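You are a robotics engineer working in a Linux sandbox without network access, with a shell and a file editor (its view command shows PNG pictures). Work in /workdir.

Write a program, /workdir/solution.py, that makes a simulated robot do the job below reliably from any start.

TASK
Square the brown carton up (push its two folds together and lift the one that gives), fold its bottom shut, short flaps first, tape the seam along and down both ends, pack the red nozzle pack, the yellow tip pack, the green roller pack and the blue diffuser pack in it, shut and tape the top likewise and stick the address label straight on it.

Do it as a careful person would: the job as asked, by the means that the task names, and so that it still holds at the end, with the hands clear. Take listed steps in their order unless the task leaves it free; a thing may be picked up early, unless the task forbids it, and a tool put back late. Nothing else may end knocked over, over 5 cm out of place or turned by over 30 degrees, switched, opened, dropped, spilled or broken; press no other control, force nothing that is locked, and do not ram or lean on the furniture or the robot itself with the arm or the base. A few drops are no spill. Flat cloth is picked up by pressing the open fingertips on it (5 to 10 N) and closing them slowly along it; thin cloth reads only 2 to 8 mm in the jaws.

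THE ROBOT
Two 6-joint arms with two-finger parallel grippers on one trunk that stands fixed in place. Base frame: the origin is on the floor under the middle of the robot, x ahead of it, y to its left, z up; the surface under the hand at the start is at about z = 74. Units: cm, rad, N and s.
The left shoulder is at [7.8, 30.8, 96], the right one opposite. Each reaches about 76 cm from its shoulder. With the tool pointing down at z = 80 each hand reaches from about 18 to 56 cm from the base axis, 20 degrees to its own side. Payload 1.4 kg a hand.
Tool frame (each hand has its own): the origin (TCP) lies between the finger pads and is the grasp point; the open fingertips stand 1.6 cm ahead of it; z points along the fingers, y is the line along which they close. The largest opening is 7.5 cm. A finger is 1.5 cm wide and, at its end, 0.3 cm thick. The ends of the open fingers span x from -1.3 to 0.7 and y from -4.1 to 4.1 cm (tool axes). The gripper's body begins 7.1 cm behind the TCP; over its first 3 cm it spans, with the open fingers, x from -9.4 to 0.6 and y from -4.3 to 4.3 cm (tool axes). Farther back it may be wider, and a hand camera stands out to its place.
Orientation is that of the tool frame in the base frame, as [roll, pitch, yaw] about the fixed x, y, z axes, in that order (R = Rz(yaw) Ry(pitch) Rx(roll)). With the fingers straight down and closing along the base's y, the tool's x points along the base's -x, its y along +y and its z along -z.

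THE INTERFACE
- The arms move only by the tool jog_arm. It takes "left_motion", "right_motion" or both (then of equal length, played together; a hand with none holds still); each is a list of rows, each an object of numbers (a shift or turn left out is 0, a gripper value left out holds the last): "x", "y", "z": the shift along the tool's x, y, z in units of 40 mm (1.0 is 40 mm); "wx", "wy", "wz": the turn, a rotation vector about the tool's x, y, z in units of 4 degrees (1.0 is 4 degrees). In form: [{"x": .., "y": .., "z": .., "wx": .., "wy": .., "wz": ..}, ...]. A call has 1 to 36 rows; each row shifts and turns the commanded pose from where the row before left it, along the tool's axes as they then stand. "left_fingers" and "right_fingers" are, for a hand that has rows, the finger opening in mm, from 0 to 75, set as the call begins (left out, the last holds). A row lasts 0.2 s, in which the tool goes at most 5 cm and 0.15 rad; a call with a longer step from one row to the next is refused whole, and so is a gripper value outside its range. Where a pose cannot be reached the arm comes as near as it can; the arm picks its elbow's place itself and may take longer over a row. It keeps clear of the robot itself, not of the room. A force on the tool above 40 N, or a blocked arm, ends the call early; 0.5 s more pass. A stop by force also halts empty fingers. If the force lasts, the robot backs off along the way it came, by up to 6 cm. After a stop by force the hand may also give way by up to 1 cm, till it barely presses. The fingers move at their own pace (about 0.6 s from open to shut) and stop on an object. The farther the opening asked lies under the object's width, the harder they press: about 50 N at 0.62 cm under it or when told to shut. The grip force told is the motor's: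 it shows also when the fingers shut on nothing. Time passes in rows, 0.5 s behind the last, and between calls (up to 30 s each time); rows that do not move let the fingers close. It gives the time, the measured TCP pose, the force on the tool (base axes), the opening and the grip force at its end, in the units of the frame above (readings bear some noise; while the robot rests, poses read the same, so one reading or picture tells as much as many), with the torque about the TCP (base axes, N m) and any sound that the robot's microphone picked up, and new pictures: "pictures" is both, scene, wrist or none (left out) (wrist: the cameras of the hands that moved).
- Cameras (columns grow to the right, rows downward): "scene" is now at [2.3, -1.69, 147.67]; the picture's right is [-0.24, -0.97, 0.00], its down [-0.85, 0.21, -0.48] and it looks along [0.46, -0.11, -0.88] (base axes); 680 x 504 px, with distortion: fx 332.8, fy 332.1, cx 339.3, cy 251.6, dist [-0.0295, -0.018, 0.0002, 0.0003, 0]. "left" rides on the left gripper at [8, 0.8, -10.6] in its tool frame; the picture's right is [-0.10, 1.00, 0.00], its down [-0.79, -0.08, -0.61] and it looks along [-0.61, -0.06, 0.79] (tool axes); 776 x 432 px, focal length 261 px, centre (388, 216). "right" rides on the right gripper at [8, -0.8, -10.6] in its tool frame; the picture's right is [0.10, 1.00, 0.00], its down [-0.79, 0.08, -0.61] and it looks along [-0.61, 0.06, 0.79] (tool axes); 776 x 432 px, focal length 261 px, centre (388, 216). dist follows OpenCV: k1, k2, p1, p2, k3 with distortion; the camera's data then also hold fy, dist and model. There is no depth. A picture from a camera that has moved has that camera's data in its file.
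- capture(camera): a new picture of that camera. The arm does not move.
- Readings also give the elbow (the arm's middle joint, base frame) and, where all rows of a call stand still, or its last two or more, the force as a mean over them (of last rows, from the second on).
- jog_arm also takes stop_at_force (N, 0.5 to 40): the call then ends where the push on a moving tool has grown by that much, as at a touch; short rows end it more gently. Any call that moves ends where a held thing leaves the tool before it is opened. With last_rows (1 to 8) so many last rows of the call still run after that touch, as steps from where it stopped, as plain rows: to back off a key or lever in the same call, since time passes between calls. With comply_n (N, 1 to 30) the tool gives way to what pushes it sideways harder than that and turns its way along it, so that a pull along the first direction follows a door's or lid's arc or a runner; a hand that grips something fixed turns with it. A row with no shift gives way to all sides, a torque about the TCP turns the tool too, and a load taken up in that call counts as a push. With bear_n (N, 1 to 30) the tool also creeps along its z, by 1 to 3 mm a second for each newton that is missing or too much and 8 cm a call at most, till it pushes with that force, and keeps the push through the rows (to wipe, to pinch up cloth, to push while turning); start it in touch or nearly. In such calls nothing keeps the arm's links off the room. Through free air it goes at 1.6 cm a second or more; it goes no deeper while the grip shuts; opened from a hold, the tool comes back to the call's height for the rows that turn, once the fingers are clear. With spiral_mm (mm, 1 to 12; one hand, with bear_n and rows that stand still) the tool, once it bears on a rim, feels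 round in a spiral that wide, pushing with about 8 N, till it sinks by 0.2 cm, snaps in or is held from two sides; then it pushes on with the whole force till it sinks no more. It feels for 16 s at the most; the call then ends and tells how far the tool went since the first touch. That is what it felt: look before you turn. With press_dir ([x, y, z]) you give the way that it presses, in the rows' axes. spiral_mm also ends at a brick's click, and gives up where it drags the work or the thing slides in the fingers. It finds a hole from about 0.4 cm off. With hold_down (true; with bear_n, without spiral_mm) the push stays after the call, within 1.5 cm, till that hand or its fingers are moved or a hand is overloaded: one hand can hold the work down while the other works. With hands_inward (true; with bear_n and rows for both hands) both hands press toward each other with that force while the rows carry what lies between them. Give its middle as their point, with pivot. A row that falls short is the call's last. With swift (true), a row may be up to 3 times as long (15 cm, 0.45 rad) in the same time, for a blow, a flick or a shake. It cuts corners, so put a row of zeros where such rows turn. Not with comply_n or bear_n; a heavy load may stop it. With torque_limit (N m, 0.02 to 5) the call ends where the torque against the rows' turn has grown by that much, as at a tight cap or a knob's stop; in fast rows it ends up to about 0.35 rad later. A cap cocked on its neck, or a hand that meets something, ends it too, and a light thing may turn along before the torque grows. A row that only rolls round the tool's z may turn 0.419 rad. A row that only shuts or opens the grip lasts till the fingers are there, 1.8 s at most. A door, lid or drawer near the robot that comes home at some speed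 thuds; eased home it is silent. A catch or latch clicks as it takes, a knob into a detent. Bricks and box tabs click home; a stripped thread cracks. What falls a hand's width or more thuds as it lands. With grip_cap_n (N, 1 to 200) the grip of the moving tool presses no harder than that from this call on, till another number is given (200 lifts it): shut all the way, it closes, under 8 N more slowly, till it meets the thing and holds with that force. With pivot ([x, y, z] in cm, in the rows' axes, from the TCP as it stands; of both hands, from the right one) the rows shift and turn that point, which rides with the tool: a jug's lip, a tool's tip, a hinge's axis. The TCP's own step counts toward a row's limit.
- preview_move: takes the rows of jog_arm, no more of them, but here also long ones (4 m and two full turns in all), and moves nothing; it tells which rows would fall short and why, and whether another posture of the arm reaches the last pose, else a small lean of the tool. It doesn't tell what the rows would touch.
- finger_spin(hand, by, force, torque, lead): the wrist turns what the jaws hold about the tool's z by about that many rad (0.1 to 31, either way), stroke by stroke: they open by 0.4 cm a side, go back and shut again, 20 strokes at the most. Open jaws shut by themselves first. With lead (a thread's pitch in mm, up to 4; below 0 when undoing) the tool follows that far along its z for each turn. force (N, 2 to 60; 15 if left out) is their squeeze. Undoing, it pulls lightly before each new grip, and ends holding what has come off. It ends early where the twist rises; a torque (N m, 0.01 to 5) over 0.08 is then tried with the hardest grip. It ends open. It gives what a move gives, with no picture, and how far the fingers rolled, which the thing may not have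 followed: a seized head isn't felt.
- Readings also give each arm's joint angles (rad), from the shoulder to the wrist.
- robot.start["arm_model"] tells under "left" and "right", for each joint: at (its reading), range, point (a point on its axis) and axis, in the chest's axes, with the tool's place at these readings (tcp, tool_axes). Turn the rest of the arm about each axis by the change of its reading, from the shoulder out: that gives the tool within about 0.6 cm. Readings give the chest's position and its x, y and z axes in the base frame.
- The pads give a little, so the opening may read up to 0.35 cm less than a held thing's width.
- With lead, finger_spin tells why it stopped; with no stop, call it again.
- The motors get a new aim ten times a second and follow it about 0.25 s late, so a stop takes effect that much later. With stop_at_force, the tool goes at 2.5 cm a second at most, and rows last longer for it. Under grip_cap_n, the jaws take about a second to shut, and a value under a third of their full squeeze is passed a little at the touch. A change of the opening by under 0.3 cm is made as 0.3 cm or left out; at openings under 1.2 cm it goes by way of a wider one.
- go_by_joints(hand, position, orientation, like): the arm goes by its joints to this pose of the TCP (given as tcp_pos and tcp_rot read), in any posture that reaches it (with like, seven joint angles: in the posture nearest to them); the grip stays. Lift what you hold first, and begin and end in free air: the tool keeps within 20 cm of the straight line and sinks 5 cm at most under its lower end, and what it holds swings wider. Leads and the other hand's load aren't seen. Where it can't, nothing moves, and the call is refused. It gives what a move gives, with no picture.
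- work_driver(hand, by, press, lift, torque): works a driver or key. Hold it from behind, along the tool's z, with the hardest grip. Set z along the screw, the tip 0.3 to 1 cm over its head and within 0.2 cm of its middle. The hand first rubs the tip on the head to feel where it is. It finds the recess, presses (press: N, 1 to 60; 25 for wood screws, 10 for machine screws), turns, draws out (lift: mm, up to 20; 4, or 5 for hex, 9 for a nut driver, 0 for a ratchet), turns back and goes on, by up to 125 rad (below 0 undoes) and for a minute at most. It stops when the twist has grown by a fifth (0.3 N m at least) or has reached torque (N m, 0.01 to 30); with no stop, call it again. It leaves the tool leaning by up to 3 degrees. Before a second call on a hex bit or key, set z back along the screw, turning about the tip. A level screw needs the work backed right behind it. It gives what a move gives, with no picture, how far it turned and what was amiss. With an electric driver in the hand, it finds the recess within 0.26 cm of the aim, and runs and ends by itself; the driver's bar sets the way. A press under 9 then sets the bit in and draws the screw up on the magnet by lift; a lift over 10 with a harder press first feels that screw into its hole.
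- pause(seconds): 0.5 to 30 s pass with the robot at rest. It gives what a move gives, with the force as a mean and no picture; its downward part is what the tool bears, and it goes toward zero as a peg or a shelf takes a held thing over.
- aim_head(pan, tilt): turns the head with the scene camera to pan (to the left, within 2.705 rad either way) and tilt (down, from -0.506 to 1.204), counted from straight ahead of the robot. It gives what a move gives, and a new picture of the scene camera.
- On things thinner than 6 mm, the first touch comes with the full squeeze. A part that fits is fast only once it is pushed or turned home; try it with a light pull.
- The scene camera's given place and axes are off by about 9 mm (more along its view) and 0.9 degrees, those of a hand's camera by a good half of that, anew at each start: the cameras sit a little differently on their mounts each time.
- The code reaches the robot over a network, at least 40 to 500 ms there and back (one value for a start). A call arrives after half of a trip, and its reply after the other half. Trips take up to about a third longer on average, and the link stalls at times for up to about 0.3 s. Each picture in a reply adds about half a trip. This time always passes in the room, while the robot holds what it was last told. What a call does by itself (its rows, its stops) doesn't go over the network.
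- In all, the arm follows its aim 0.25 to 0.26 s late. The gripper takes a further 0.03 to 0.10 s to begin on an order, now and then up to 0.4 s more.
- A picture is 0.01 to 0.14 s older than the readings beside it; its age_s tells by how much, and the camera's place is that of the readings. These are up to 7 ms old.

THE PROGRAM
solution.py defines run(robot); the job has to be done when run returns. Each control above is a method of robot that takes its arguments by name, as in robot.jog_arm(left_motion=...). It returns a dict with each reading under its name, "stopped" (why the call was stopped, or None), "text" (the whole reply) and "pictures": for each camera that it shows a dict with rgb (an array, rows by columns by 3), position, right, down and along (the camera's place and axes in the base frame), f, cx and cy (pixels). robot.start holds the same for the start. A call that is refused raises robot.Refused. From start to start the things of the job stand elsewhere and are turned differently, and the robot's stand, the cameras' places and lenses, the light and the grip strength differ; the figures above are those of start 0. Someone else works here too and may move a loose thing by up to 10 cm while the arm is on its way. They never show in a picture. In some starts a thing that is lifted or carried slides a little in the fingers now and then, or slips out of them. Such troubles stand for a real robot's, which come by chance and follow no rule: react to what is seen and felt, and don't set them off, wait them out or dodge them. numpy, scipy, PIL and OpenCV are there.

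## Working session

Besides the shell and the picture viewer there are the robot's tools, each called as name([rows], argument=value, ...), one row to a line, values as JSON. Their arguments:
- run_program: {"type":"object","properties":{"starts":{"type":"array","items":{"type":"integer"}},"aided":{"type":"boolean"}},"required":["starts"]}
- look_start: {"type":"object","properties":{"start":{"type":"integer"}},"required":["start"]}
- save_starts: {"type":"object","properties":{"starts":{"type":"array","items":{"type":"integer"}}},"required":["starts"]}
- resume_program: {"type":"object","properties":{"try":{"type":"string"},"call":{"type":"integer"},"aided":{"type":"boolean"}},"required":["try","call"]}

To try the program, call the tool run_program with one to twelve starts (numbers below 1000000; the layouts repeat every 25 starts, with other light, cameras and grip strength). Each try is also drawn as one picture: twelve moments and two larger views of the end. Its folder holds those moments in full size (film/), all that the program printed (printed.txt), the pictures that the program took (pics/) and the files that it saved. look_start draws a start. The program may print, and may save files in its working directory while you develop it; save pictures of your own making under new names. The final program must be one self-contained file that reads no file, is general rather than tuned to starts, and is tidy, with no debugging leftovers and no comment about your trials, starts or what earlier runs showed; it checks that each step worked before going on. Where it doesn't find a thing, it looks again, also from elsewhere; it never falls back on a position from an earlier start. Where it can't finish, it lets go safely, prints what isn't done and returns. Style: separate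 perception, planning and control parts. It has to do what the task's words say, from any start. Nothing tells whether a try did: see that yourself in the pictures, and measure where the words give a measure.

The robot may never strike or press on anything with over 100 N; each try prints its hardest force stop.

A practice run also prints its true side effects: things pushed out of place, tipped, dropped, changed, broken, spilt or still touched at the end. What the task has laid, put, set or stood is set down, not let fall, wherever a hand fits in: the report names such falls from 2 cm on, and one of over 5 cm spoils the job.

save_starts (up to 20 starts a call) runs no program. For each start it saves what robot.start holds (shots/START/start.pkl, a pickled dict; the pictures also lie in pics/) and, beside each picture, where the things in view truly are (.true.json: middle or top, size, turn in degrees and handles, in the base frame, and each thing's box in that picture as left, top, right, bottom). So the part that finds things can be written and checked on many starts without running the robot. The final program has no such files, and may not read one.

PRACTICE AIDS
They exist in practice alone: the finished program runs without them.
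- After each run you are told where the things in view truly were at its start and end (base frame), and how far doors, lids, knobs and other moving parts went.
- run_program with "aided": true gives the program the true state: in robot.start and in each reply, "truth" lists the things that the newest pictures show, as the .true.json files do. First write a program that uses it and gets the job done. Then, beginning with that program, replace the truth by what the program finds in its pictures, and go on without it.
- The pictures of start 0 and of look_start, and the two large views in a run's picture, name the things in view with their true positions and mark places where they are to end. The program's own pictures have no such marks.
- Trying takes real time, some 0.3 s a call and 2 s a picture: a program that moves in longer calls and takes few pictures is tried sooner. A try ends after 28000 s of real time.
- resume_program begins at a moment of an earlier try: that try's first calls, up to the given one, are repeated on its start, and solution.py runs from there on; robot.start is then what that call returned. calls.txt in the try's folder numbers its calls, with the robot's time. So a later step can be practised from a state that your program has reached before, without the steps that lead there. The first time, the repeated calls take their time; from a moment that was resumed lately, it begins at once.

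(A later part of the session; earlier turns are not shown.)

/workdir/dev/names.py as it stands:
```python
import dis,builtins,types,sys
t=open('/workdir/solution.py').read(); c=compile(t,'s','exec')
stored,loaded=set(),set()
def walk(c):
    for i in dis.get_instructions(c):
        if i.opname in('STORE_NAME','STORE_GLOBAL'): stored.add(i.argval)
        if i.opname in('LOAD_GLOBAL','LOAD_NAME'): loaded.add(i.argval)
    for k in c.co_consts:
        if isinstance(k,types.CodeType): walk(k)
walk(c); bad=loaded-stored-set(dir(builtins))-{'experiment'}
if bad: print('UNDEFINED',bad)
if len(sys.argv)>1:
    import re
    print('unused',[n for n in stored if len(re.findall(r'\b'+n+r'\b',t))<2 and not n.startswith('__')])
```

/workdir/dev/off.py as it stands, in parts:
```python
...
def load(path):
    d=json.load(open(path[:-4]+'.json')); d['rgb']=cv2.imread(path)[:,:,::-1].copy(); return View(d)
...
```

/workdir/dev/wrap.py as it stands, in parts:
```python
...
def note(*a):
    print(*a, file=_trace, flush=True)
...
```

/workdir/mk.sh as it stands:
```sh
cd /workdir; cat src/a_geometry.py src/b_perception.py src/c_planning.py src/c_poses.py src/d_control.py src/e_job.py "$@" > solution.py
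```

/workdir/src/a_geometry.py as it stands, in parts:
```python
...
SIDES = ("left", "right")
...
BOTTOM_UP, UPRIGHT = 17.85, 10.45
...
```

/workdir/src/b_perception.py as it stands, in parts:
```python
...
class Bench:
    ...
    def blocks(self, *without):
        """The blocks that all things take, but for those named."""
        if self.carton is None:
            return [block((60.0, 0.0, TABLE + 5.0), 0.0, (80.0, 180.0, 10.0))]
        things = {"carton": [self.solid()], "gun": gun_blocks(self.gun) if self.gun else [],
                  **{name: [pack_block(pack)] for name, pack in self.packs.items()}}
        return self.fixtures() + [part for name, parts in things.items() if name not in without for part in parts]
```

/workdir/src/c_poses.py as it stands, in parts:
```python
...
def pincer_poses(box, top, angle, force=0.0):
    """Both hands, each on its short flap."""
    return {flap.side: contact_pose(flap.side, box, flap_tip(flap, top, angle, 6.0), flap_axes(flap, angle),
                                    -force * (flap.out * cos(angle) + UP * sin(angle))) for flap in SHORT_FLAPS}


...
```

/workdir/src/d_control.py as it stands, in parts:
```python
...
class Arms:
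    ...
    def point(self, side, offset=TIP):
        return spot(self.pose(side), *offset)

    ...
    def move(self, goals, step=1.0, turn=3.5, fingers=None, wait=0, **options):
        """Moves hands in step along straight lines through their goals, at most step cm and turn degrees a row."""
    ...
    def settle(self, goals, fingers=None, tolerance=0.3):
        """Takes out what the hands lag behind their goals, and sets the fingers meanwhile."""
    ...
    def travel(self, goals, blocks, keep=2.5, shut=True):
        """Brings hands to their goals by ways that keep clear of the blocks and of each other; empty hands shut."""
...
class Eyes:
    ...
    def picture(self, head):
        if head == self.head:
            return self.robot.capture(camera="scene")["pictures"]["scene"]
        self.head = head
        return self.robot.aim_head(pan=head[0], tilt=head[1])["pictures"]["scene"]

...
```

```bash
cd /workdir; cat src/d_control.py; cat dev/wrap.py
```

```text
# =====================================================================================================================
# Control: moving the soft arms and the head, and the steps of the job.
# =====================================================================================================================

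class Trouble(Exception):
    """A step did not work."""


def expect(condition, trouble):
    """Passes on what holds, and raises Trouble for what does not."""
    if not condition:
        raise Trouble(trouble)
    return condition


class Arms:
    """Keeps the commanded pose of both hands and turns tool poses into the robot's rows."""

    def __init__(self, robot):
        self.robot = robot
        self.reply = robot.start
        self.aim = {side: self.pose(side) for side in SIDES}
        self.load = {side: np.zeros((0, 4)) for side in SIDES}
        self.heard = ""

    def pose(self, side):
        turn = Rotation.from_euler("xyz", self.reply[side + "_tcp_rot"]).as_matrix()
        return Pose(np.array(self.reply[side + "_tcp_pos"], float), turn)

    def point(self, side, offset=TIP):
        return spot(self.pose(side), *offset)

    def opening(self, side):
        return float(self.reply[side + "_finger_gap"])

    def hand(self, side):
        return np.vstack([hand_balls(side, round(self.opening(side), 1)), self.load[side]])

    def lagging(self, side, goal):
        """The command for a goal close by, given how far the hand lags behind its command here."""
        now, aim = self.pose(side), self.aim[side]
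        return Pose(goal.p + aim.p - now.p, aim.R @ now.R.T @ goal.R)

    def send(self, paths, fingers, options):
        """One call of the robot. Returns whether the hands were sent all the way."""
        call = dict(options)
        ways = {side: [self.aim[side]] + path for side, path in paths.items()}
        for side, way in ways.items():
            steps = [np.r_[a.R.T @ (b.p - a.p), np.degrees(turn_of(a.R.T @ b.R))] / 4.0 for a, b in zip(way, way[1:])]
            call[side + "_motion"] = [dict(zip(("x", "y", "z", "wx", "wy", "wz"), map(float, step))) for step in steps]
        call.update({side + "_fingers": float(np.clip(10 * value, 0, 75)) for side, value in fingers.items()})
        try:
            self.reply = self.robot.jog_arm(**call)
        except self.robot.Refused as refusal:
            raise Trouble(f"a move was refused: {refusal}") from refusal
        self.heard += str(self.reply.get("heard") or "")
        stopped, short = self.reply["stopped"], "out of reach" in self.reply["text"]
        for side, way in ways.items():
            self.aim[side] = self.anchor(side) if stopped or short else way[-1]
        expect(not stopped, f"a move was stopped: {stopped}")
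        return not short

    def anchor(self, side):
        """Where a call has ended early, the robot's own aim is not known; a move by joints to where the hand stands sets it anew."""
        pose = within_reach(side, self.pose(side))
        with contextlib.suppress(self.robot.Refused):
            self.reply = self.robot.go_by_joints(hand=side, position=pose.p.tolist(), orientation=Rotation.from_matrix(pose.R).as_euler("xyz").tolist(),
                                                 like=np.insert(solve_joints(side, pose)[0], 2, 0.0).tolist())
        return pose

    def move(self, goals, step=1.0, turn=3.5, fingers=None, wait=0, **options):
        """Moves hands in step along straight lines through their goals, at most step cm and turn degrees a row."""
        goals = {side: goal if isinstance(goal, list) else [goal] for side, goal in goals.items()}
        at = {side: self.aim[side] for side in goals}
        paths = {side: [] for side in goals}
        for k in range(max(map(len, goals.values()))):
            to = {side: within_reach(side, goal[min(k, len(goal) - 1)]) for side, goal in goals.items()}
            count = 1 + int(max(max(norm(to[s].p - at[s].p) / step, angle_between(at[s].R, to[s].R) / turn) for s in to))
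            for side in to:
                paths[side] += [between(at[side], to[side], (i + 1) / count) for i in range(count)]
            at = to
        paths = {side: path + path[-1:] * wait for side, path in paths.items()}
        return all(self.send({side: path[first:first + 36] for side, path in paths.items()}, fingers or {}, options)
                   for first in range(0, max(map(len, paths.values())), 36))

    def grip(self, side, opening, force=200.0):
        self.move({side: self.aim[side]}, fingers={side: opening}, wait=3, grip_cap_n=force)

    def let_go(self, side, opening):
        self.load[side] = np.zeros((0, 4))
        self.grip(side, opening)

    def settle(self, goals, fingers=None, tolerance=0.3):
        """Takes out what the hands lag behind their goals, and sets the fingers meanwhile."""
        for _ in range(3):
            again = {}
            for side, goal in goals.items():
                now, aim, goal = self.pose(side), self.aim[side], within_reach(side, goal)
                if norm(goal.p - now.p) > tolerance or side in (fingers or {}):
                    again[side] = Pose(aim.p + np.clip(goal.p - now.p, -1.5, 1.5), between(now, goal, 0.7).R @ now.R.T @ aim.R)
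            if again:
                self.move(again, fingers=fingers, wait=1 if fingers else 0)
            fingers = None

    def travel(self, goals, blocks, keep=2.5, shut=True):
        """Brings hands to their goals by ways that keep clear of the blocks and of each other; empty hands shut."""
        goals = {side: goal for side, goal in goals.items() if not alike(goal, self.aim[side], 0.05, 0.2)}
        hands = {side: self.hand(side) for side in SIDES}
        ways = {}
        for order in itertools.permutations(goals):
            at, ways = dict(self.aim), {}
            for side in order:
                beside = arm_balls(other(side), at[other(side)], hands[other(side)])
                ways[side], at[side] = plan_travel(side, at[side], goals[side], hands[side], blocks, beside, keep), goals[side]
            if all(ways.values()):
                break
        expect(all(ways.values()), "there is no free way for a hand")
        both = len(ways) == 2 and in_step(ways, hands)
        for part in [both] if both else [{side: way} for side, way in ways.items()]:
            fingers = {side: 0.0 for side in part if shut and not len(self.load[side]) and self.opening(side) > 0.2
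                       and clearance(arm_balls(side, self.pose(side), hands[side]), blocks) > 0.5}
            expect(self.move(part, step=4.8, turn=8.2, fingers=fingers), "a hand fell short on its way")

    def pause(self, seconds):
        self.reply = self.robot.pause(seconds=seconds)


class Eyes:
    """Takes pictures and finds the things in them."""

    HEAD_POSES = ((0.0, 1.0), (-0.45, 0.95), (0.35, 1.0))

    def __init__(self, robot, arms):
        self.robot, self.arms = robot, arms
        self.mount, self.head = np.zeros(6), None

    def picture(self, head):
        if head == self.head:
            return self.robot.capture(camera="scene")["pictures"]["scene"]
        self.head = head
        return self.robot.aim_head(pan=head[0], tilt=head[1])["pictures"]["scene"]

    def calibrate(self):
        heads = ((-0.75, 1.1), (0.0, 1.2), (0.75, 1.1), (0.0, 0.65), self.HEAD_POSES[0])
        self.mount = calibrate_head([self.picture(head) for head in heads][::-1])

    def scene(self, head=HEAD_POSES[0]):
        hiding = [arm_balls(side, self.arms.pose(side), hand_balls(side, round(self.arms.opening(side), 1))) for side in SIDES]
        return View(self.picture(head), self.mount, np.vstack(hiding))

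    def hand(self, side):
        return View(self.robot.capture(camera=side)["pictures"][side])

    def find(self, finders):
        """The fits of those things that are found, each by its finder; for what is missed the head looks again, turned."""
        found = {}
        for head in self.HEAD_POSES:
            if len(found) < len(finders):
                view = self.scene(head)
                fits = {name: finder(view) for name, finder in finders.items() if name not in found}
                found.update({name: fit.values for name, fit in fits.items() if trusted(fit)})
        return found


# ---------------------------------------------------------------- development wrapper
import re, pickle, sys, base64, traceback, time as _time
np.set_printoptions(precision=1, suppress=True, linewidth=200)
STOP_AFTER = None
RESUME = None
FORMS = {id(FLAT): ("FLAT",), id(LYING): ("LYING",)}
_KEEP = []
def _described(f):
    def g(*a):
        form = f(*a); _KEEP.append(form); FORMS[id(form)] = (f.__name__, a); return form
    return g
tube_form, standing_form, shut_form = _described(tube_form), _described(standing_form), _described(shut_form)
_trace = open("trace.txt", "w")
def note(*a):
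    print(*a, file=_trace, flush=True)
def _chain():
    f, names = sys._getframe(2), []
    while f:
        n = f.f_code.co_name
        if n not in ("send", "<genexpr>", "<lambda>", "attempt", "run", "<module>", "call", "_attempt", "_w", "<listcomp>", "<dictcomp>") and "solution" in f.f_code.co_filename: names.append(n)
        f = f.f_back
    return "<".join(names[:4])
def _short(name):
    name = name.replace("brown carton", "C").replace("address ", "").replace("red tape ", "")
    if "flap" in name: w = name.split(); return w[1][0] + w[2][0].upper()
    if "left wall" in name: return "th"
    if "pack" in name: return name.split()[0]
    return name
class Proxy:
    def __init__(s, robot):
        s.robot, s.start, s.Refused, s.n, s.T, s.log, s.pics, s.shown, s.cpu = robot, robot.start, robot.Refused, 0, {}, [], 0, {}, _time.process_time()
        s.arms = None; s.t = 0
    def __getattr__(s, name):
        def call(**k):
            cpu = _time.process_time() - s.cpu
            try: x = getattr(s.robot, name)(**k)
            except s.Refused as e:
                note("REFUSED", _chain(), e); raise
            s.cpu = _time.process_time()
            s.n += 1; s.t = x.get("time_s", s.t)
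            line = "#%d %.0f %s%s" % (s.n, s.t, _chain(), " cpu%.0f" % cpu if cpu > 3 else "")
            if x.get("pictures"): s.pics += len(x["pictures"]); line += " PIC"
            for h in SIDES:
                if h + "_motion" in k:
                    line += " %s%s F%s g%.1f" % (h[0].upper(), np.array(x[h + "_tcp_pos"]), np.round(x[h + "_contact_force"]).astype(int), x[h + "_finger_gap"])
            if x.get("stopped"): line += " STOPPED " + str(x["stopped"])
            if "out of reach" in x.get("text", ""): line += " SHORT"
            if x.get("heard"): line += " HEARD " + str(x["heard"])
            for t in x.get("truth") or []:
                key = _short(t["name"]); s.T[key] = t
                if "wall" in key or "inside" in key: continue
                v = np.array([t["now"] / 3.0]) if "now" in t else np.r_[np.array(t.get("centre", t.get("top"))) * 3, t.get("yaw", 0) / 2, t.get("tilt", 0) / 2]
                if key not in s.shown or np.abs(v - s.shown[key]).max() > 1:
                    s.shown[key] = v
                    line += " | %s=%s" % (key, "%.0f" % t["now"] if "now" in t else "%s,%.0f,t%.0f" % (np.array(t.get("centre", t.get("top"))), t.get("yaw", 0), t.get("tilt", 0)))
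            note(re.sub(r"\[ +", "[", re.sub(r" +", " ", line)))
            s.log.append((s.n, name, _chain(), {k: v for k, v in x.items() if k != "pictures"}, s.arms and {h: tuple(a) for h, a in s.arms.aim.items()}))
            return x
        return call
def true_box(proxy):
    t = proxy.T["C"]; return np.array(t["centre"]), t["yaw"], t["tilt"]
def _frame(f): return "(%.1f,%.1f,%.0f)" % (f.p[0], f.p[1], yaw_of(f.R))
_expect = expect
def expect(c, t):
    if not c: note("TROUBLE", t, "@", sys._getframe(1).f_code.co_name, "<", sys._getframe(2).f_code.co_name)
    return _expect(c, t)
def _logged(name):
    f = globals()[name]
    def _w(*a, **k):
        r = f(*a, **k)
        note("   ", name, k.get("name", a[1] if len(a) > 1 and isinstance(a[1], str) else ""), "%s misfit %.2f seen %.2f" % (_frame(r.values) + str(r.values.size) if isinstance(r.values, Pack) else r.values, r.misfit, r.seen) if isinstance(r, Fit) else r)
        return r
    globals()[name] = _w
for _n in ("find_carton", "find_flat_carton", "find_pack", "find_gun", "find_label", "find_pack_below", "find_roller", "taped_share", "find_stuck_label", "top_face", "find_roller_end", "shows_inside"):
    _logged(_n)
def _plain(x):
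    if isinstance(x, Form): return ("@form", FORMS[id(x)])
    if isinstance(x, tuple) and hasattr(x, "_fields"): return ("@nt", type(x).__name__, [_plain(v) for v in x])
    if isinstance(x, np.ndarray): return ("@np", x.tolist(), x.shape)
    if isinstance(x, (list, tuple)): return ("@" + type(x).__name__, [_plain(v) for v in x])
    if isinstance(x, dict): return ("@dict", {k: _plain(v) for k, v in x.items()})
    if isinstance(x, np.generic): return x.item()
    return x
def _full(x):
    if not isinstance(x, tuple): return x
    if x[0] == "@form": return globals()[x[1][0]](*x[1][1]) if len(x[1]) > 1 else globals()[x[1][0]]
    if x[0] == "@nt": return globals()[x[1]](*[_full(v) for v in x[2]])
    if x[0] == "@np": return np.array(x[1], float).reshape(x[2])
    if x[0] == "@dict": return {k: _full(v) for k, v in x[1].items()}
    return {"@list": list, "@tuple": tuple}[x[0]](_full(v) for v in x[1])
def _state(job):
    skip = ("arms", "eyes", "bench", "robot", "reply")
    return _plain({k: {a: b for a, b in vars(o).items() if a not in skip and not callable(b)} for k, o in (("job", job), ("arms", job.arms), ("eyes", job.eyes), ("bench", job.bench))})
def run(robot):
    proxy = Proxy(robot); job = Job(proxy); proxy.arms = job.arms
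    steps, first, states = job.steps(), 0, {}
    if RESUME:
        first, proxy.n, state, reply = pickle.loads(base64.b64decode(RESUME))
        for k, o in (("job", job), ("arms", job.arms), ("eyes", job.eyes), ("bench", job.bench)): vars(o).update(_full(state)[k])
        job.arms.reply = reply
    result = "DONE"
    def keep(key, number):
        states[key] = (number, proxy.n, _state(job), {k: v for k, v in job.arms.reply.items() if k not in ("pictures", "truth")})
        pickle.dump(states, open("states.pkl", "wb"))
    attempt = job.attempt
    def _attempt(step, *a, **k):
        keep("c%d" % proxy.n, -1); note("--- attempt", step.__name__, "at call", proxy.n); return attempt(step, *a, **k)
    job.attempt = _attempt; steps = job.steps(); job.keep = lambda: (keep("c%d" % proxy.n, -1), note("--- kept at call", proxy.n))
    if "experiment" in globals(): steps, first = [("experiment", lambda: experiment(job, proxy))], 0
    try:
        for number, (name, step) in list(enumerate(steps))[first:]:
            note("=== STEP", number, name, "at call", proxy.n)
            keep(number, number)
            if STOP_AFTER is not None and number > STOP_AFTER: result = "HALTED before " + name; break
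            try: step()
            except Trouble as trouble:
                result = "FAILED %s: %s" % (name, trouble)
                with contextlib.suppress(Trouble): job.free_hands()
                break
            if name.startswith('finding'):
                b = job.bench
                note("    table", corners(b.table)[:, 0].min(), corners(b.table)[:, 1].max(), "leaflet", [l.centre for l in b.leaflet], "mount", job.eyes.mount * vec(10, 10, 10, 1000, 1000, 1000))
    except Exception:
        note(traceback.format_exc()); result = "CRASH " + traceback.format_exc().splitlines()[-1]
    note(result); _trace.close()
    pickle.dump(proxy.log, open("log.pkl", "wb"))
    troubles = [l.strip()[8:] for l in open("trace.txt") if l.startswith("TROUBLE")]
    print(result, "| %.0f s, %d calls, %d pics |" % (proxy.t, proxy.n, proxy.pics), troubles)
```

```bash
cd /workdir; cat tr.sh; ls dev; ./tr.sh 096_start2 "STEP 3" 14 260; python3 - <<'E'
import pickle,glob
d=glob.glob('/workdir/**/096_start2*',recursive=True); print(d)
log=pickle.load(open(d[0]+'/log.pkl','rb'))
for n,name,ch,x,aim in log:
    if n in (88,) and x.get('truth'):
        for t in x['truth']:
            if 'carton' in t['name']: print(t)
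E
```

```text
#!/bin/sh
# tr.sh run from_pattern nlines [width]
awk "/$2/{f=1} f" /workdir/runs/$1/trace.txt | grep -v "^    find_\(pack\|gun\|label\)" | sed -E 's/move<//; s/picture<scene<(find<)?//; s/^(#[0-9]+) [0-9]+ ([a-z_]+)(<[a-z_]+)?[a-z_<]*/\1 \2\3/; s/ misfit / m/; s/ seen / s/; s/ g0.0//g; s/\(the readings.*measured one//; s/; the commanded pose is now the measured one//' | head -$3 | cut -c1-${4:-170}
cam.py
col.py
ctl0.py
dry.sh
drysim.py
e1.py
e10.py
e11.py
e12.py
e13.py
e14.py
e15.py
e16.py
e17.py
e18.py
e19.py
e2.py
e20.py
e21.py
e22.py
e23.py
e24.py
e25.py
e26.py
e27.py
e28.py
e29.py
e3.py
e30.py
e31.py
e32.py
e4.py
e5.py
e6.py
e7.py
e8.py
e9.py
flat.py
force.py
kin.py
lag.py
last.py
layouts.py
lib.py
lib2.py
list.py
names.py
off.py
p5.py
reach1.py
reach2.py
reach3.py
reach4.py
reach5.py
reach6.py
reach7.py
reach8.py
rig.py
roller.py
s_clamp.py
s_fold.py
s_label.py
s_pack.py
s_pinch.py
s_roll.py
s_roll2.py
s_tape.py
survey.py
t1.py
t10.py
t2.py
t20.py
t3.py
t4.py
t5.py
t6.py
t7.py
t8.py
t9.py
t_aside.py
t_cap.py
t_face.py
t_face2.py
t_far.py
t_fold.py
t_g.py
t_h.py
t_h2.py
t_nip.py
t_nip2.py
t_p.py
t_p2.py
t_pinch.py
t_roll.py
t_roll2.py
t_roller.py
t_scan.py
t_strip.py
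t_tape_rule.py
t_tmp.py
top.py
walls.py
wrap.py
x1.py
x2.py
x20.py
x21.py
x3.py
x4.py
x_anchor.py
xt.py
=== STEP 3 folding its bottom shut at call 84
--- attempt fold_short_flaps at call 84
#85 travel<approach L[43.3 14.6 96.5] F[1 0 1] R[41.2 -19.1 96.8] F[-2 1 -1]
#86 settle<approach L[43.4 14.5 96.9] F[-1 -1 0] g7.0 R[41.7 -18.4 96.8] F[-1 0 0] g7.0
#87 see_carton PIC
    find_carton  [42.5 -2.  -1.1  3.2 -2.6 -1.4 -0.3] m0.03 s0.97
#88 pinch_short_flaps<fold_short_flaps L[41.3 4.4 93.7] F[-2 3 9] g7.1 R[43. -8.5 93.1] F[0 -3 2] g7.0 | C=[30.2 1.5 86.6],-43,t90 | rB=10 | bB=-11 | lB=8 | fB=-5 | th=32 | bT=-4
#89 pinch_short_flaps<fold_short_flaps L[41.3 7.4 100.2] F[-1 0 -1] g7.0 R[42.8 -11.6 99.8] F[0 1 -1] g7.0 | C=[29.6 2.6 88.7],-47,t74 | rB=1 | lB=1 | th=62 | fB=-1 | bT=-1
#90 see_carton PIC
    find_carton  [ 40.3   6.5  11.6  -7.4 -37.3   4.6 -22.9] m0.12 s0.80
#91 travel<approach L[36.9 21.9 98.2] F[1 0 2] g7.0 R[43.3 -9. 90.6] F[0 0 0] | C=[27.9 14.3 87.5],-29,t79 | th=50
#92 settle<approach L[37.1 21.9 98.1] F[-2 0 3] g7.0 R[43.5 -8.9 90.2] F[-2 0 -1] g7.0
#93 settle<approach L[37.2 22. 97.9] F[2 1 5] g7.0
#94 see_carton PIC
['/workdir/runs/096_start2']
{'name': 'brown carton', 'centre': [30.2, 1.5, 86.6], 'size': [22.0, 10.1, 0.4], 'yaw': -43.0, 'tilt': 90, 'foot_top_z': [81.6, 91.7]}
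{'name': 'brown carton inside', 'top': [35.5, 7.1, 91.1], 'size': [20.8, 13.8], 'yaw': -43.0}
{'name': 'brown carton right bottom flap', 'centre': [45.8, -6.8, 95.1], 'handles': [[43.5, -5.8, 98.0]], 'moves': 'turns', 'axis': [-0.98, 0.19, 0.0], 'pivot': [45.6, -7.5, 91.3], 'now': 10.4, 'shut_open': [90.0, 0.0]}
{'name': 'brown carton right wall', 'centre': [45.7, -7.5, 86.6], 'moves': 'turns', 'axis': [0.0, 0.0, 1.0], 'pivot': [38.3, -5.9, 86.6], 'now': 32.4, 'shut_open': [90.0, 0.0]}
{'name': 'brown carton back bottom flap', 'centre': [45.7, -0.4, 95.4], 'handles': [[48.7, -2.5, 98.4]], 'moves': 'turns', 'axis': [0.73, -0.69, 0.0], 'pivot': [45.2, -1.0, 91.7], 'now': -11.4, 'shut_open': [90.0, 0.0]}
{'name': 'brown carton back wall', 'centre': [45.2, -1.0, 86.6], 'moves': 'turns', 'axis': [0.0, 0.0, 1.0], 'pivot': [53.0, -8.7, 86.6], 'now': 147.6, 'shut_open': [90.0, 0.0]}
{'name': 'brown carton left bottom flap', 'centre': [29.6, 7.5, 95.1], 'handles': [[31.9, 6.7, 98.0]], 'moves': 'turns', 'axis': [0.98, -0.19, 0.0], 'pivot': [29.7, 8.0, 91.3], 'now': 7.5, 'shut_open': [90.0, 0.0]}
{'name': 'brown carton front bottom flap', 'centre': [30.0, 1.3, 95.5], 'handles': [[27.2, 3.6, 98.5]], 'moves': 'turns', 'axis': [-0.73, 0.69, 0.0], 'pivot': [30.2, 1.6, 91.7], 'now': -5.1, 'shut_open': [90.0, 0.0]}
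{'name': 'brown carton left wall', 'centre': [29.7, 8.0, 86.6], 'moves': 'turns', 'axis': [0.0, 0.0, 1.0], 'pivot': [37.1, 6.4, 86.6], 'now': 32.4, 'shut_open': [90.0, 0.0]}
{'name': 'brown carton right top flap', 'centre': [45.6, -7.5, 78.2], 'handles': [[45.6, -7.5, 75.2]], 'moves': 'turns', 'axis': [0.98, -0.19, 0.0], 'pivot': [45.6, -7.5, 82.0], 'now': -0.0, 'shut_open': [90.0, 0.0]}
{'name': 'brown carton back top flap', 'centre': [45.4, -0.8, 77.8], 'handles': [[45.5, -0.7, 74.8]], 'moves': 'turns', 'axis': [-0.73, 0.69, 0.0], 'pivot': [45.2, -1.0, 81.6], 'now': -4.3, 'shut_open': [90.0, 0.0]}
```

```bash
cd /workdir; sed -n 1,310p src/a_geometry.py | grep -v '^\s*$' | cut -c1-200
```

```text
import contextlib
import functools
import itertools
import math
from collections import namedtuple
import cv2
import numpy as np
from scipy import optimize
from scipy.spatial.transform import Rotation
# =====================================================================================================================
# Geometry: frames, the arms' kinematics and the sizes of the things. Lengths are in cm, angles in degrees unless said.
# =====================================================================================================================
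AHEAD, LEFT, UP = np.eye(3)
TABLE = 74.0
SIDES = ("left", "right")
INWARD = {"left": -1.0, "right": 1.0}
Pose = namedtuple("Pose", "p R")
Block = namedtuple("Block", "centre R half")
def vec(*values):
    return np.array(values, float)
def norm(v):
    return float(np.linalg.norm(v))
def unit(v):
    return np.asarray(v, float) / norm(v)
def sin(angle):
    return math.sin(math.radians(angle))
def cos(angle):
    return math.cos(math.radians(angle))
def wrap(angle, period=360.0):
    return (angle + period / 2) % period - period / 2
def rot_x(angle):
    c, s = cos(angle), sin(angle)
    return np.array([[1, 0, 0], [0, c, -s], [0, s, c]])
def rot_y(angle):
    c, s = cos(angle), sin(angle)
    return np.array([[c, 0, s], [0, 1, 0], [-s, 0, c]])
def rot_z(angle):
    c, s = cos(angle), sin(angle)
    return np.array([[c, -s, 0], [s, c, 0], [0, 0, 1]])
def turn_of(R):
    """The rotation vector (rad) of a rotation matrix."""
    return cv2.Rodrigues(np.asarray(R, float))[0].ravel()
def turned_by(w):
    """The rotation matrix of a rotation vector (rad)."""
    return cv2.Rodrigues(np.asarray(w, float))[0]
def angle_between(Ra, Rb):
    return math.degrees(math.acos(np.clip((np.trace(Ra.T @ Rb) - 1) / 2, -1, 1)))
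def pointing(pitch, yaw=0.0, roll=0.0):
    """Tool axes with the fingers down, then leaning forward by pitch and to the left by roll, then turned by yaw."""
    return rot_z(yaw) @ rot_x(roll) @ rot_y(-pitch) @ np.diag([-1.0, 1.0, -1.0])
def tool_axes(z, x):
    """Tool axes with the fingers along z and the camera's side towards x."""
    z = unit(z)
    x = unit(x - z * np.dot(x, z))
    return np.column_stack([x, np.cross(z, x), z])
def leaning(azimuth, lean, camera):
    """Tool axes with one finger above the other, leaning towards an azimuth, and the camera to the left (1) or right (-1)."""
    return tool_axes(rot_z(azimuth) @ vec(sin(lean), 0, -cos(lean)), rot_z(azimuth) @ LEFT * camera)
TIP = vec(0.0, 0.0, 1.6)
FINGER_THICKNESS, FULL_OPENING = 0.3, 7.5
def finger_edge(sign, opening=0.0):
    """The outer edge of one fingertip, in tool axes."""
    return TIP + LEFT * sign * (opening / 2 + FINGER_THICKNESS)
def placing(point, R, offset=TIP):
    """The tool pose that puts a point of the hand (offset, in tool axes) on a point of the room."""
    return Pose(point - R @ offset, R)
def shifted(pose, shift):
    return Pose(pose.p + shift, pose.R)
def between(a, b, t):
    return Pose(a.p + (b.p - a.p) * t, a.R @ turned_by(turn_of(a.R.T @ b.R) * t))
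# An arm's links, its joints' limits (rad) and their stiffness (N m / rad).
SHOULDER = {side: vec(6.01, -30.0 * INWARD[side], 96.02) for side in SIDES}
SHOULDER_OUT, UPPER_ARM, FOREARM, FOREARM_BEND, WRIST_LINK, HAND_LINK, HAND_CRANK = 2.0, 26.4, 25.225, 0.24, 7.39, 16.64, 4.4
JOINT_LOW = vec(-2.583, -1.536, 0.035, -1.536, 0.035, -2.059)
JOINT_HIGH = vec(3.019, 2.059, 3.054, 1.536, 3.107, 2.059)
JOINT_STIFFNESS = vec(80, 80, 80, 10, 10, 10)
STRAIGHTEST = FOREARM_BEND + 0.22
CAMERA_HEAD = vec(8.3, 0.8, -11.2)
STAND_FRONT, STAND_TOP = 16.0, 85.5
def solve_joints(side, pose):
    """The joint angles for a tool pose, and by how much (rad) the tightest joint stays within its limits."""
    m = INWARD[side]
    wrist = pose.p - HAND_LINK * pose.R[:, 2] - HAND_CRANK * pose.R[:, 0] - SHOULDER[side]
    pan = math.atan2(wrist[1], wrist[0])
    local = rot_z(-math.degrees(pan)) @ pose.R
    bend = math.asin(min(1.0, max(-1.0, -local[1, 2])))
    pitch = (math.atan2(local[0, 2], local[2, 2]) + 1.0) % (2 * math.pi) - 1.0
    roll = math.atan2(local[1, 0], local[1, 1])
    out = math.hypot(wrist[0], wrist[1]) - SHOULDER_OUT - WRIST_LINK * math.sin(pitch)
    high = wrist[2] - WRIST_LINK * math.cos(pitch)
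    span = math.hypot(out, high)
    elbow = math.acos(min(1.0, max(-1.0, (span ** 2 - UPPER_ARM ** 2 - FOREARM ** 2) / (2 * UPPER_ARM * FOREARM))))
    lift = math.atan2(out, high) - math.atan2(FOREARM * math.sin(elbow), UPPER_ARM + FOREARM * math.cos(elbow))
    q = vec(m * pan, lift, elbow + FOREARM_BEND, pitch - lift - elbow - FOREARM_BEND, math.pi / 2 + m * bend, m * roll)
    return q, min((q - JOINT_LOW).min(), (JOINT_HIGH - q).min(), (UPPER_ARM + FOREARM - span) / 12.0)
def arm_chain(side, q):
    """For joint angles: the places and axes of the six joints, and the tool pose."""
    m = INWARD[side]
    plane = rot_z(math.degrees(m * q[0]))
    pitch = q[1] + q[2] + q[3]
    places = [SHOULDER[side], SHOULDER[side] + SHOULDER_OUT * plane[:, 0]]
    for length, angle in ((UPPER_ARM, q[1]), (FOREARM, q[1] + q[2] - FOREARM_BEND), (WRIST_LINK, pitch)):
        places.append(places[-1] + length * (math.sin(angle) * plane[:, 0] + math.cos(angle) * UP))
    wrist = plane @ rot_y(math.degrees(pitch))
    R = wrist @ rot_x(math.degrees(m * (q[4] - math.pi / 2))) @ rot_z(math.degrees(m * q[5]))
    axes = [m * UP, plane[:, 1], plane[:, 1], plane[:, 1], m * wrist[:, 0], m * R[:, 2]]
    tool = Pose(places[4] + HAND_LINK * R[:, 2] + HAND_CRANK * R[:, 0], R)
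    return np.array(places + [places[4]]), np.array(axes), tool
def reach_margin(side, *poses):
    """How well the arm reaches all these poses, with its camera clear of the stand and the table; below zero it cannot."""
    least = np.inf
    for pose in poses:
        x, _, z = pose.p + pose.R @ (CAMERA_HEAD * vec(1, -INWARD[side], 1))
        room = min(math.hypot(max(x - STAND_FRONT, 0), max(z - STAND_TOP, 0)) - 3.0, z - TABLE - 3.5)
        least = min(least, solve_joints(side, pose)[1], room / 12.0)
    return least
def within_reach(side, pose):
    """The pose itself, or the one that the arm comes to with its joints held just within their limits."""
    q, margin = solve_joints(side, pose)
    if margin > 0.01 and q[2] > STRAIGHTEST:
        return pose
    q[1] -= max(STRAIGHTEST - q[2], 0) / 2
    q[3] -= max(STRAIGHTEST - q[2], 0) / 2
    q[2] = max(q[2], STRAIGHTEST)
    return arm_chain(side, np.clip(q, JOINT_LOW + 0.012, JOINT_HIGH - 0.012))[2]
def bearing(side, pose, *loads):
    """The command under which the soft arm stands at a pose while the hand exerts forces; a load is (point, force in N)."""
    q = solve_joints(side, pose)[0]
    places, axes, tool = arm_chain(side, q)
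    torques = sum(np.einsum("ij,ij->i", np.cross((point - places) / 100.0, force), axes) for point, force in loads)
    moved = arm_chain(side, q + torques / JOINT_STIFFNESS)[2]
    return Pose(pose.p + moved.p - tool.p, moved.R @ tool.R.T @ pose.R)
def exerted(side, aim, pose, point):
    """The force (N) that a hand exerts at a point, told by how far its joints have given way; the wrist rubs least."""
    q = solve_joints(side, pose)[0]
    places, axes, _ = arm_chain(side, q)
    weights = vec(1, 1, 1, 8, 8, 8)
    levers = np.cross(axes, (point - places) / 100.0) * weights[:, None]
    return np.linalg.lstsq(levers, (solve_joints(side, aim)[0] - q) * JOINT_STIFFNESS * weights, rcond=None)[0]
def yaw_of(R):
    return math.degrees(math.atan2(R[1, 0], R[0, 0]))
def azimuth_from(side, point):
    """The direction in which an arm stretches towards a point."""
    return math.degrees(math.atan2(point[1] - SHOULDER[side][1], point[0] - SHOULDER[side][0]))
def on_table(x, y, yaw):
    """A frame that lies on the table."""
    return Pose(vec(x, y, TABLE), rot_z(yaw))
def spot(frame, x, y, z):
    """A point given in a frame."""
    return frame.p + frame.R @ vec(x, y, z)
def block(centre, yaw, size):
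    return Block(np.asarray(centre, float), rot_z(yaw), np.asarray(size, float) / 2)
def block_on(frame, size, x=0.0, y=0.0):
    """A block that stands on a frame's plane."""
    return Block(spot(frame, x, y, size[2] / 2), frame.R, np.asarray(size, float) / 2)
def corners(solid):
    return solid.centre + np.array(list(itertools.product((-1, 1), repeat=3))) * solid.half @ solid.R.T
def clearance(balls, blocks):
    """The least distance between balls and blocks; below zero they overlap."""
    least = np.inf
    for centre, R, half in blocks:
        beyond = np.abs((balls[:, :3] - centre) @ R) - half
        distance = np.linalg.norm(np.maximum(beyond, 0), axis=1) + np.minimum(beyond.max(axis=1), 0)
        least = min(least, (distance - balls[:, 3]).min())
    return least
def gap_between(solid, blocks):
    """The distance along the table between a block that stands on it and other blocks; below zero they overlap."""
    across = [np.linspace(-half, half, 2 + int(half)) for half in solid.half[:2]]
    points = [vec(*(solid.centre + solid.R @ vec(x, y, 0))[:2], TABLE, 0.0) for x, y in itertools.product(*across)]
    return clearance(np.array(points), [Block(centre, R, half + UP * 50.0) for centre, R, half in blocks])
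def edge_distance(table, points):
    """How far the outermost of the points lies within the table's edges."""
    return float((table.half[:2] - np.abs((np.atleast_2d(points) - table.centre) @ table.R)[:, :2]).min())
def within(table, points, margin=0.0):
    return edge_distance(table, points) > margin
def alike(a, b, distance, angle):
    return norm(a.p - b.p) < distance and angle_between(a.R, b.R) < angle
# The carton: its frame lies under its middle, with y along the seam. While it is flat, the frame lies under the middle
# of the lower long wall, with the bottom flaps towards -x and the fold that gives on the -y side.
HALF_WIDTH, HALF_LENGTH, FLAP = 7.85, 11.35, 7.5
HALF_TUBE = 12.55
FLAT_SIZE, FLAT_MIDDLE = (2 * HALF_TUBE, 37.0, 1.0), -7.5
BOTTOM_UP, UPRIGHT = 17.85, 10.45
FOLD_BRACED, FOLD_GIVING, SHORT_WALL = 11.0, -26.0, 15.0
# The upper flaps of the standing box, in the order of folding: the hand that folds it and that hand's azimuth, its outward
# direction, how far out and how far above the box's top its hinge lies, its half length, and its angle at rest once folded.
Flap = namedtuple("Flap", "side azimuth pitch out half rise reach rest")
SHORT_FLAPS = (Flap("left", -90, 60, LEFT, 11.15, -0.6, 7.4, 90.0), Flap("right", 90, 60, -LEFT, 11.15, -0.6, 7.4, 90.0))
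LONG_FLAPS = (Flap("left", -125, 48, AHEAD, 7.7, -0.25, 11.0, 53.0), Flap("right", 0, 60, -AHEAD, 7.7, -0.25, 11.0, 53.0))
FLAPS = SHORT_FLAPS + LONG_FLAPS
PACKS = {"red": (8.0, 5.4, 3.0), "yellow": (6.2, 4.2, 2.8), "green": (4.6, 4.6, 3.2), "blue": (7.2, 3.6, 3.0)}
# A pack on the table: the frame under its middle, and its length, width and height as it lies there.
Pack = namedtuple("Pack", "p R size")
# The label's frame lies under its middle, with x towards the back of the feeder.
LABEL_LENGTH, LABEL_WIDTH, FEEDER_HEIGHT = 11.4, 7.6, 7.5
# The tape gun: x runs from the handle to the roller, z along the roll's axis; lying, its middle is at GUN_HEIGHT.
GUN_HEIGHT, TAPE_WIDTH = 2.9, 4.8
GUN_ROLL, ROLL_RADIUS = vec(3.75, 0.85, 0.0), 5.4
GUN_ROLLER, ROLLER_RADIUS = vec(14.15, -5.05, 0.0), 1.2
GUN_HANDLE = Block(vec(-8.7, -1.75, 0.0), np.eye(3), vec(6.3, 1.3, 1.1))
def flat_block(frame):
    return block_on(frame, FLAT_SIZE, y=FLAT_MIDDLE)
def box_block(frame, height):
    return block_on(frame, (2 * HALF_WIDTH, 2 * HALF_LENGTH, height))
def pack_block(pack):
    return block_on(pack, pack.size)
def feeder_block(label):
    return block_on(label, (11.8, 12.0, FEEDER_HEIGHT), x=2.6)
def gun_blocks(frame):
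    return [block_on(frame, (12.6, 2.6, 4.0), -8.7, -1.75), block_on(frame, (10.8, 10.8, 5.6), 3.75, 0.85),
            block_on(frame, (8.0, 7.5, 5.8), 12.0, -2.7)]
```

```bash
cd /workdir; cat > dev/x30.py <<'E'
def show(job, px, tag):
    job.eyes.picture(job.eyes.head)
    T = px.T; a = job.arms
    ax = T["lB"]["axis"]
    note("   >>", tag, "th %.0f long %.0f short %.0f | lB %.0f rB %.0f | Lwall %s tip %s | Rwall %s tip %s | FL %s FR %s" % (
        T["th"]["now"], T["C"]["yaw"], math.degrees(math.atan2(ax[1], ax[0])), T["lB"]["now"], T["rB"]["now"],
        np.array(T["lB"]["pivot"]), a.point("left"), np.array(T["rB"]["pivot"]), a.point("right"),
        np.round(a.reply["left_contact_force"]), np.round(a.reply["right_contact_force"])))
def experiment(job, px):
    arms, box, top = job.arms, job.bench.carton, BOTTOM_UP
    arms.travel(pincer_poses(box, top, -35), job.bench.blocks(), keep=2.0)
    arms.settle(pincer_poses(box, top, -35), dict.fromkeys(SIDES, 7.0))
    show(job, px, -35)
    for angle in (-10, 0, 8, 16, 24, 32, 40):
        arms.move(pincer_poses(box, top, angle, 3.5 * min(max(angle, 0) / 50, 1)), step=1.2)
        show(job, px, angle)
        if px.T["th"]["now"] < 65: break
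E
./mkdev.py - 096_start2 3 dev/x30.py
```

```text
resume /workdir/runs/096_start2 call 84
```

resume_program(try="096_start2", call=84, aided=true)

```text
start 2: the program ran to its end; ended at 220 s after 15 calls; force stops 0; side effects: pk carton left bottom is still touched; pk carton right bottom is still touched; pk carton front bottom is still touched; picture: runs/097_start2/film.png
truly, at the start (base frame, cm): brown carton middle [45.6, -16.2, 74.2], turned -69.0 degrees; red nozzle pack middle [37.4, 7.6, 75.5], turned -107.0 degrees; brown carton inside top [41.5, -17.8, 81.8], turned -69.0 degrees; yellow tip pack middle [46.6, 3.6, 75.4], turned 39.0 degrees; green roller pack middle [45.5, 16.4, 75.6], turned -167.0 degrees; blue diffuser pack middle [56.9, 10.3, 75.5], turned -8.0 degrees; address label middle [67.9, 3.1, 81.5], turned -77.0 degrees; brown carton left bottom flap middle [36.4, -16.0, 74.8], turned to 0.0 degrees (shut 90.0, open 0.0); brown carton front bottom flap middle [37.4, -19.4, 74.2], turned to 0.0 degrees (shut 90.0, open 0.0); brown carton left wall middle [44.3, -12.9, 74.8], turned to 2.0 degrees (shut 90.0, open 0.0); brown carton back bottom flap middle [42.8, -33.4, 75.1], turned to 0.0 degrees (shut 90.0, open 0.0); brown carton back wall middle [51.1, -30.1, 75.1], turned to 178.0 degrees (shut 90.0, open 0.0); brown carton left top flap middle [52.3, -9.8, 74.8], turned to 0.0 degrees (shut 90.0, open 0.0); brown carton front top flap middle [53.9, -13.0, 74.2], turned to 0.0 degrees (shut 90.0, open 0.0); brown carton back top flap middle [59.4, -26.9, 75.1], turned to 0.0 degrees (shut 90.0, open 0.0)
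truly, at the end (base frame, cm): brown carton middle [31.0, -1.9, 86.6], turned -54.0 degrees; red nozzle pack middle [41.2, 37.3, 75.5], turned -86.0 degrees; brown carton inside top [37.2, 2.7, 91.1], turned -54.0 degrees; yellow tip pack middle [47.6, 28.3, 75.4], turned -46.0 degrees; green roller pack middle [50.9, 38.2, 75.6], turned 93.0 degrees; blue diffuser pack middle [35.2, 28.3, 75.5], turned -42.0 degrees; address label middle [67.9, 3.1, 81.5], turned -77.0 degrees; brown carton right bottom flap middle [45.2, -10.7, 95.1], turned to 1.9 degrees (shut 90.0, open 0.0); brown carton left bottom flap middle [32.2, 7.0, 95.1], turned to 4.7 degrees (shut 90.0, open 0.0); brown carton back bottom flap middle [46.6, -1.4, 95.5], turned to -5.6 degrees (shut 90.0, open 0.0); brown carton right wall middle [45.2, -10.8, 86.6], turned to 53.9 degrees (shut 90.0, open 0.0); brown carton front bottom flap middle [31.0, -1.9, 95.5], turned to -0.8 degrees (shut 90.0, open 0.0); brown carton left wall middle [32.2, 7.3, 86.6], turned to 53.9 degrees (shut 90.0, open 0.0); brown carton back wall middle [46.3, -1.6, 86.6], turned to 126.1 degrees (shut 90.0, open 0.0); brown carton right top flap middle [45.2, -10.8, 78.2], turned to -0.0 degrees (shut 90.0, open 0.0); brown carton left top flap middle [32.2, 7.3, 78.2], turned to -0.0 degrees (shut 90.0, open 0.0)
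truly, parts that move: brown carton left bottom flap turns from 90 (shut) to 0 (open) degrees: 0 at the start, 0 to 10.1 on the way, 4.7 at the end; brown carton front bottom flap turns from 90 (shut) to 0 (open) degrees: 0 at the start, -0.8 to 1.3 on the way, -0.8 at the end; brown carton left wall turns from 90 (shut) to 0 (open) degrees: 2 at the start, 2 to 135 on the way, 53.9 at the end; brown carton back bottom flap turns from 90 (shut) to 0 (open) degrees: 0 at the start, -19 to 0.3 on the way, -5.6 at the end; brown carton back wall turns from 90 (shut) to 0 (open) degrees: 178 at the start, 45 to 178 on the way, 126.1 at the end; brown carton left top flap turns from 90 (shut) to 0 (open) degrees: 0 at the start, 0 to 0 on the way, -0 at the end; brown carton front top flap turns from 90 (shut) to 0 (open) degrees: 0 at the start, 0 to 3 on the way, 1.2 at the end; brown carton back top flap turns from 90 (shut) to 0 (open) degrees: 0 at the start, 0 to 0 on the way, 0 at the end
DONE | 219 s, 99 calls, 7 pics | []
```

```bash
cd /workdir; grep ">>" runs/097_start2/trace.txt | sed -E 's/ +/ /g'; ls runs/097_start2/pics | tail -8
```

```text
 >> -35 th 84 long -89 short -4 | lB -0 rB -0 | Lwall [41.6 8.8 91.3] tip [43.3 13.1 96. ] | Rwall [ 42. -13.5 91.3] tip [ 41.8 -17.1 96. ] | FL [-0. -0. -0.] FR [-2. 0. 0.]
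 >> -10 th 84 long -89 short -4 | lB -0 rB -0 | Lwall [41.6 8.8 91.3] tip [43. 10.9 96.8] | Rwall [ 42. -13.5 91.3] tip [ 41.7 -15.2 97. ] | FL [3. 2. 0.] FR [ 1. -0. -1.]
 >> 0 th 84 long -89 short -4 | lB -0 rB -0 | Lwall [41.6 8.8 91.3] tip [43. 9.9 97. ] | Rwall [ 42. -13.5 91.3] tip [ 41.8 -14.2 97.4] | FL [2. 1. 1.] FR [ 2. -0. 0.]
 >> 8 th 84 long -90 short -6 | lB 2 rB 2 | Lwall [41.6 9.3 91.3] tip [42.8 8.9 97. ] | Rwall [ 41.7 -13.1 91.3] tip [ 41.9 -13.3 97.4] | FL [3. 1. 1.] FR [ 1. -1. 0.]
 >> 16 th 84 long -90 short -6 | lB 7 rB 8 | Lwall [41.6 9.3 91.3] tip [43. 8.3 96.8] | Rwall [ 41.8 -13.1 91.3] tip [ 42. -12.6 97.1] | FL [3. 2. 0.] FR [ 2. -3. 1.]
 >> 24 th 69 long -75 short -6 | lB 7 rB 7 | Lwall [38.7 9.1 91.3] tip [43. 7.8 96.6] | Rwall [ 44.3 -12.5 91.3] tip [ 41.9 -12. 96.7] | FL [0. 3. 1.] FR [-1. -2. 0.]
 >> 32 th 54 long -54 short 0 | lB 5 rB 2 | Lwall [32.2 7.3 91.3] tip [42.4 6.4 96.2] | Rwall [ 45.2 -10.8 91.3] tip [ 41.7 -10.7 96.5] | FL [ 4. 1. -0.] FR [-3. -0. -1.]
117_scene.json
117_scene.png
119_scene.json
119_scene.png
121_scene.json
121_scene.png
123_scene.json
123_scene.png
```

```bash
cd /workdir; cat src/c_planning.py | grep -v '^\s*$' | sed -n 1,75p; cat dev/lib2.py | head -20
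```

```text
# =====================================================================================================================
# Planning: what the hands would hit, ways that keep clear of it, and the hands' poses for each step of the job.
# =====================================================================================================================
TABLE_BLOCK = block((70.0, 0.0, TABLE - 10.0), 0.0, (110.0, 200.0, 20.0))
ROBOT_BLOCKS = [block((0.0, 0.0, STAND_TOP - 20.0), 0.0, (2 * STAND_FRONT + 1.0, 95.0, 41.0)),
                block((-2.5, 0.0, 120.0), 0.0, (12.0, 12.0, 70.0))]
PARKED = {side: Pose(vec(20.0, -50.0 * INWARD[side], 98.0), pointing(10, -55 * INWARD[side])) for side in SIDES}
def other(side):
    return SIDES[side == "left"]
def together(steps):
    """A list of goals for some hands, as a list for each hand."""
    return {side: [step[side] for step in steps] for side in steps[0]}
@functools.lru_cache(maxsize=64)
def hand_balls(side, opening):
    """Balls (x, y, z, radius in tool axes) that cover the fingers, the gripper's body and the hand camera."""
    balls = []
    for back in np.linspace(0.0, 8.7, 7):
        for x in np.linspace(0.6, -0.7 - back, 2 + int(back / 2)):
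            for y in (opening / 2, opening / 2 + min(FINGER_THICKNESS + 0.25 * back, 2.2)):
                balls += [(x, y, 1.6 - back, 0.0), (x, -y, 1.6 - back, 0.0)]
    balls += [(x, y, -8.6, 1.5) for x in (-8.0, -5.6, -3.2, -0.8) for y in (-3.0, 0.0, 3.0)]
    balls += [(-HAND_CRANK, 0.0, z, 3.3) for z in (-11.5, -14.0, -16.6)]
    y = -0.8 * INWARD[side]
    return np.array(balls + [(2.0, y, -11.5, 1.0), (4.5, y, -11.5, 1.0), (8.3, y, -11.2, 2.0)])
def arm_balls(side, pose, hand):
    """Balls (x, y, z, radius in the room) that cover a hand at a pose and its arm."""
    places, axes, _ = arm_chain(side, solve_joints(side, pose)[0])
    shoulder, elbow, wrist, bend = places[1:5]
    links = [np.r_[end + (elbow - end) * t, 4.0] for end in (wrist, shoulder) for t in (0.0, 0.25, 0.5, 0.75)]
    links += [np.r_[point - 5.5 * INWARD[side] * axes[4], 3.5] for point in (bend, (bend + wrist) / 2)]
    return np.vstack([np.column_stack([pose.p + hand[:, :3] @ pose.R.T, hand[:, 3]]), links, np.r_[elbow, 4.0]])
def ball_clearance(a, b):
    a, b = a[a[:, 3] > 0], np.vstack([b[b[:, 3] > 0], b[b[:, 3] == 0][::3]])
    return (np.linalg.norm(a[:, None, :3] - b[None, :, :3], axis=2) - a[:, None, 3] - b[None, :, 3]).min()
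def fitness(side, poses, hand, blocks, touched=()):
    """Above zero where an arm reaches the poses and keeps clear of the blocks; only the fingers may meet what is touched."""
    margin = min(reach_margin(side, *poses), 0.15)
    for pose in poses:
        if margin > 0:
            balls = arm_balls(side, pose, hand)
            margin = min(margin, (clearance(balls, blocks) - 0.6) / 10, clearance(balls[balls[:, 3] > 0], [TABLE_BLOCK, *touched]) / 10)
    return margin
def best_of(options, rate, cost=lambda option: 0.0):
    """Of the options that rate above zero, the best once its cost is taken off; None if there is none."""
    best, highest = None, -np.inf
    for price, option in sorted(((cost(option), option) for option in options), key=lambda pair: pair[0]):
        if 0.15 - price <= highest:
            break
        rating = min(rate(option), 0.15)
        if rating > 0 and rating - price > highest:
            best, highest = option, rating - price
    return best
def joint_line(a, b):
    count = int(np.abs((b - a) * (12, 12, 8, 8, 8, 8)).max()) + 1
    return [a + (b - a) * (k + 1) / count for k in range(count)]
def plan_travel(side, start, goal, hand, blocks, other_arm, keep):
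    """Tool poses from start to goal that keep clear of the blocks and the other arm, or None."""
    blocks = [*blocks, TABLE_BLOCK, *ROBOT_BLOCKS]
    def room(pose):
        balls = arm_balls(side, pose, hand)
        return min(clearance(balls, blocks), ball_clearance(balls, other_arm) - 1.0)
    ends = [(pose, room(pose)) for pose in (start, goal)]
    if ball_clearance(arm_balls(side, goal, hand), other_arm) < 0:
        return None
    def free(a, b):
        for q in joint_line(a, b):
            pose = arm_chain(side, q)[2]
            need = min([keep] + [at - 0.2 + 0.2 * norm(pose.p - end.p) for end, at in ends])
            if room(pose) < need:
                return False
        return True
    random = np.random.default_rng(0)
    first, last = (np.clip(solve_joints(side, pose)[0], JOINT_LOW, JOINT_HIGH) for pose in (start, goal))
    trees = [[first]], [[last]]
    way = [first, last] if free(first, last) else None
from lib import *
from pc import picture_file
def _full(x):
    if not isinstance(x, tuple): return x
    if x[0] == "@form": return globals()[x[1][0]](*x[1][1]) if len(x[1]) > 1 else globals()[x[1][0]]
    if x[0] == "@nt": return globals()[x[1]](*[_full(v) for v in x[2]])
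    if x[0] == "@np": return np.array(x[1], float).reshape(x[2])
    if x[0] == "@dict": return {k: _full(v) for k, v in x[1].items()}
    return {"@list": list, "@tuple": tuple}[x[0]](_full(v) for v in x[1])
def rundir(run): return sorted(glob.glob(f'/workdir/runs/{run}*'),key=len)[0]
def mount(run):
    S=pickle.load(open(rundir(run)+'/states.pkl','rb')); return _full(list(S.values())[-1][2][1]['eyes'][1]['mount'])
def poses(x): return {s:Pose(vec(*x[s+'_tcp_pos']),Rotation.from_euler('xyz',x[s+'_tcp_rot']).as_matrix()) for s in SIDES}
def shots(run,match=''):
    d=rundir(run); L=pickle.load(open(d+'/log.pkl','rb')); T={}; last=None; m=mount(run)
    for n,name,ch,x,aim in L:
        for t in x.get('truth') or []: T[t['name']]=t
        if 'right_tcp_pos' in x: last=x
        if name in('capture','aim_head') and 'hand<' not in ch and match in ch and last:
            P=poses(last); yield n,ch,View(pic(picture_file(d,n)),m,np.vstack([arm_balls(s,P[s],hand_balls(s,round(last[s+'_finger_gap'],1))) for s in SIDES])),last,dict(T)
```

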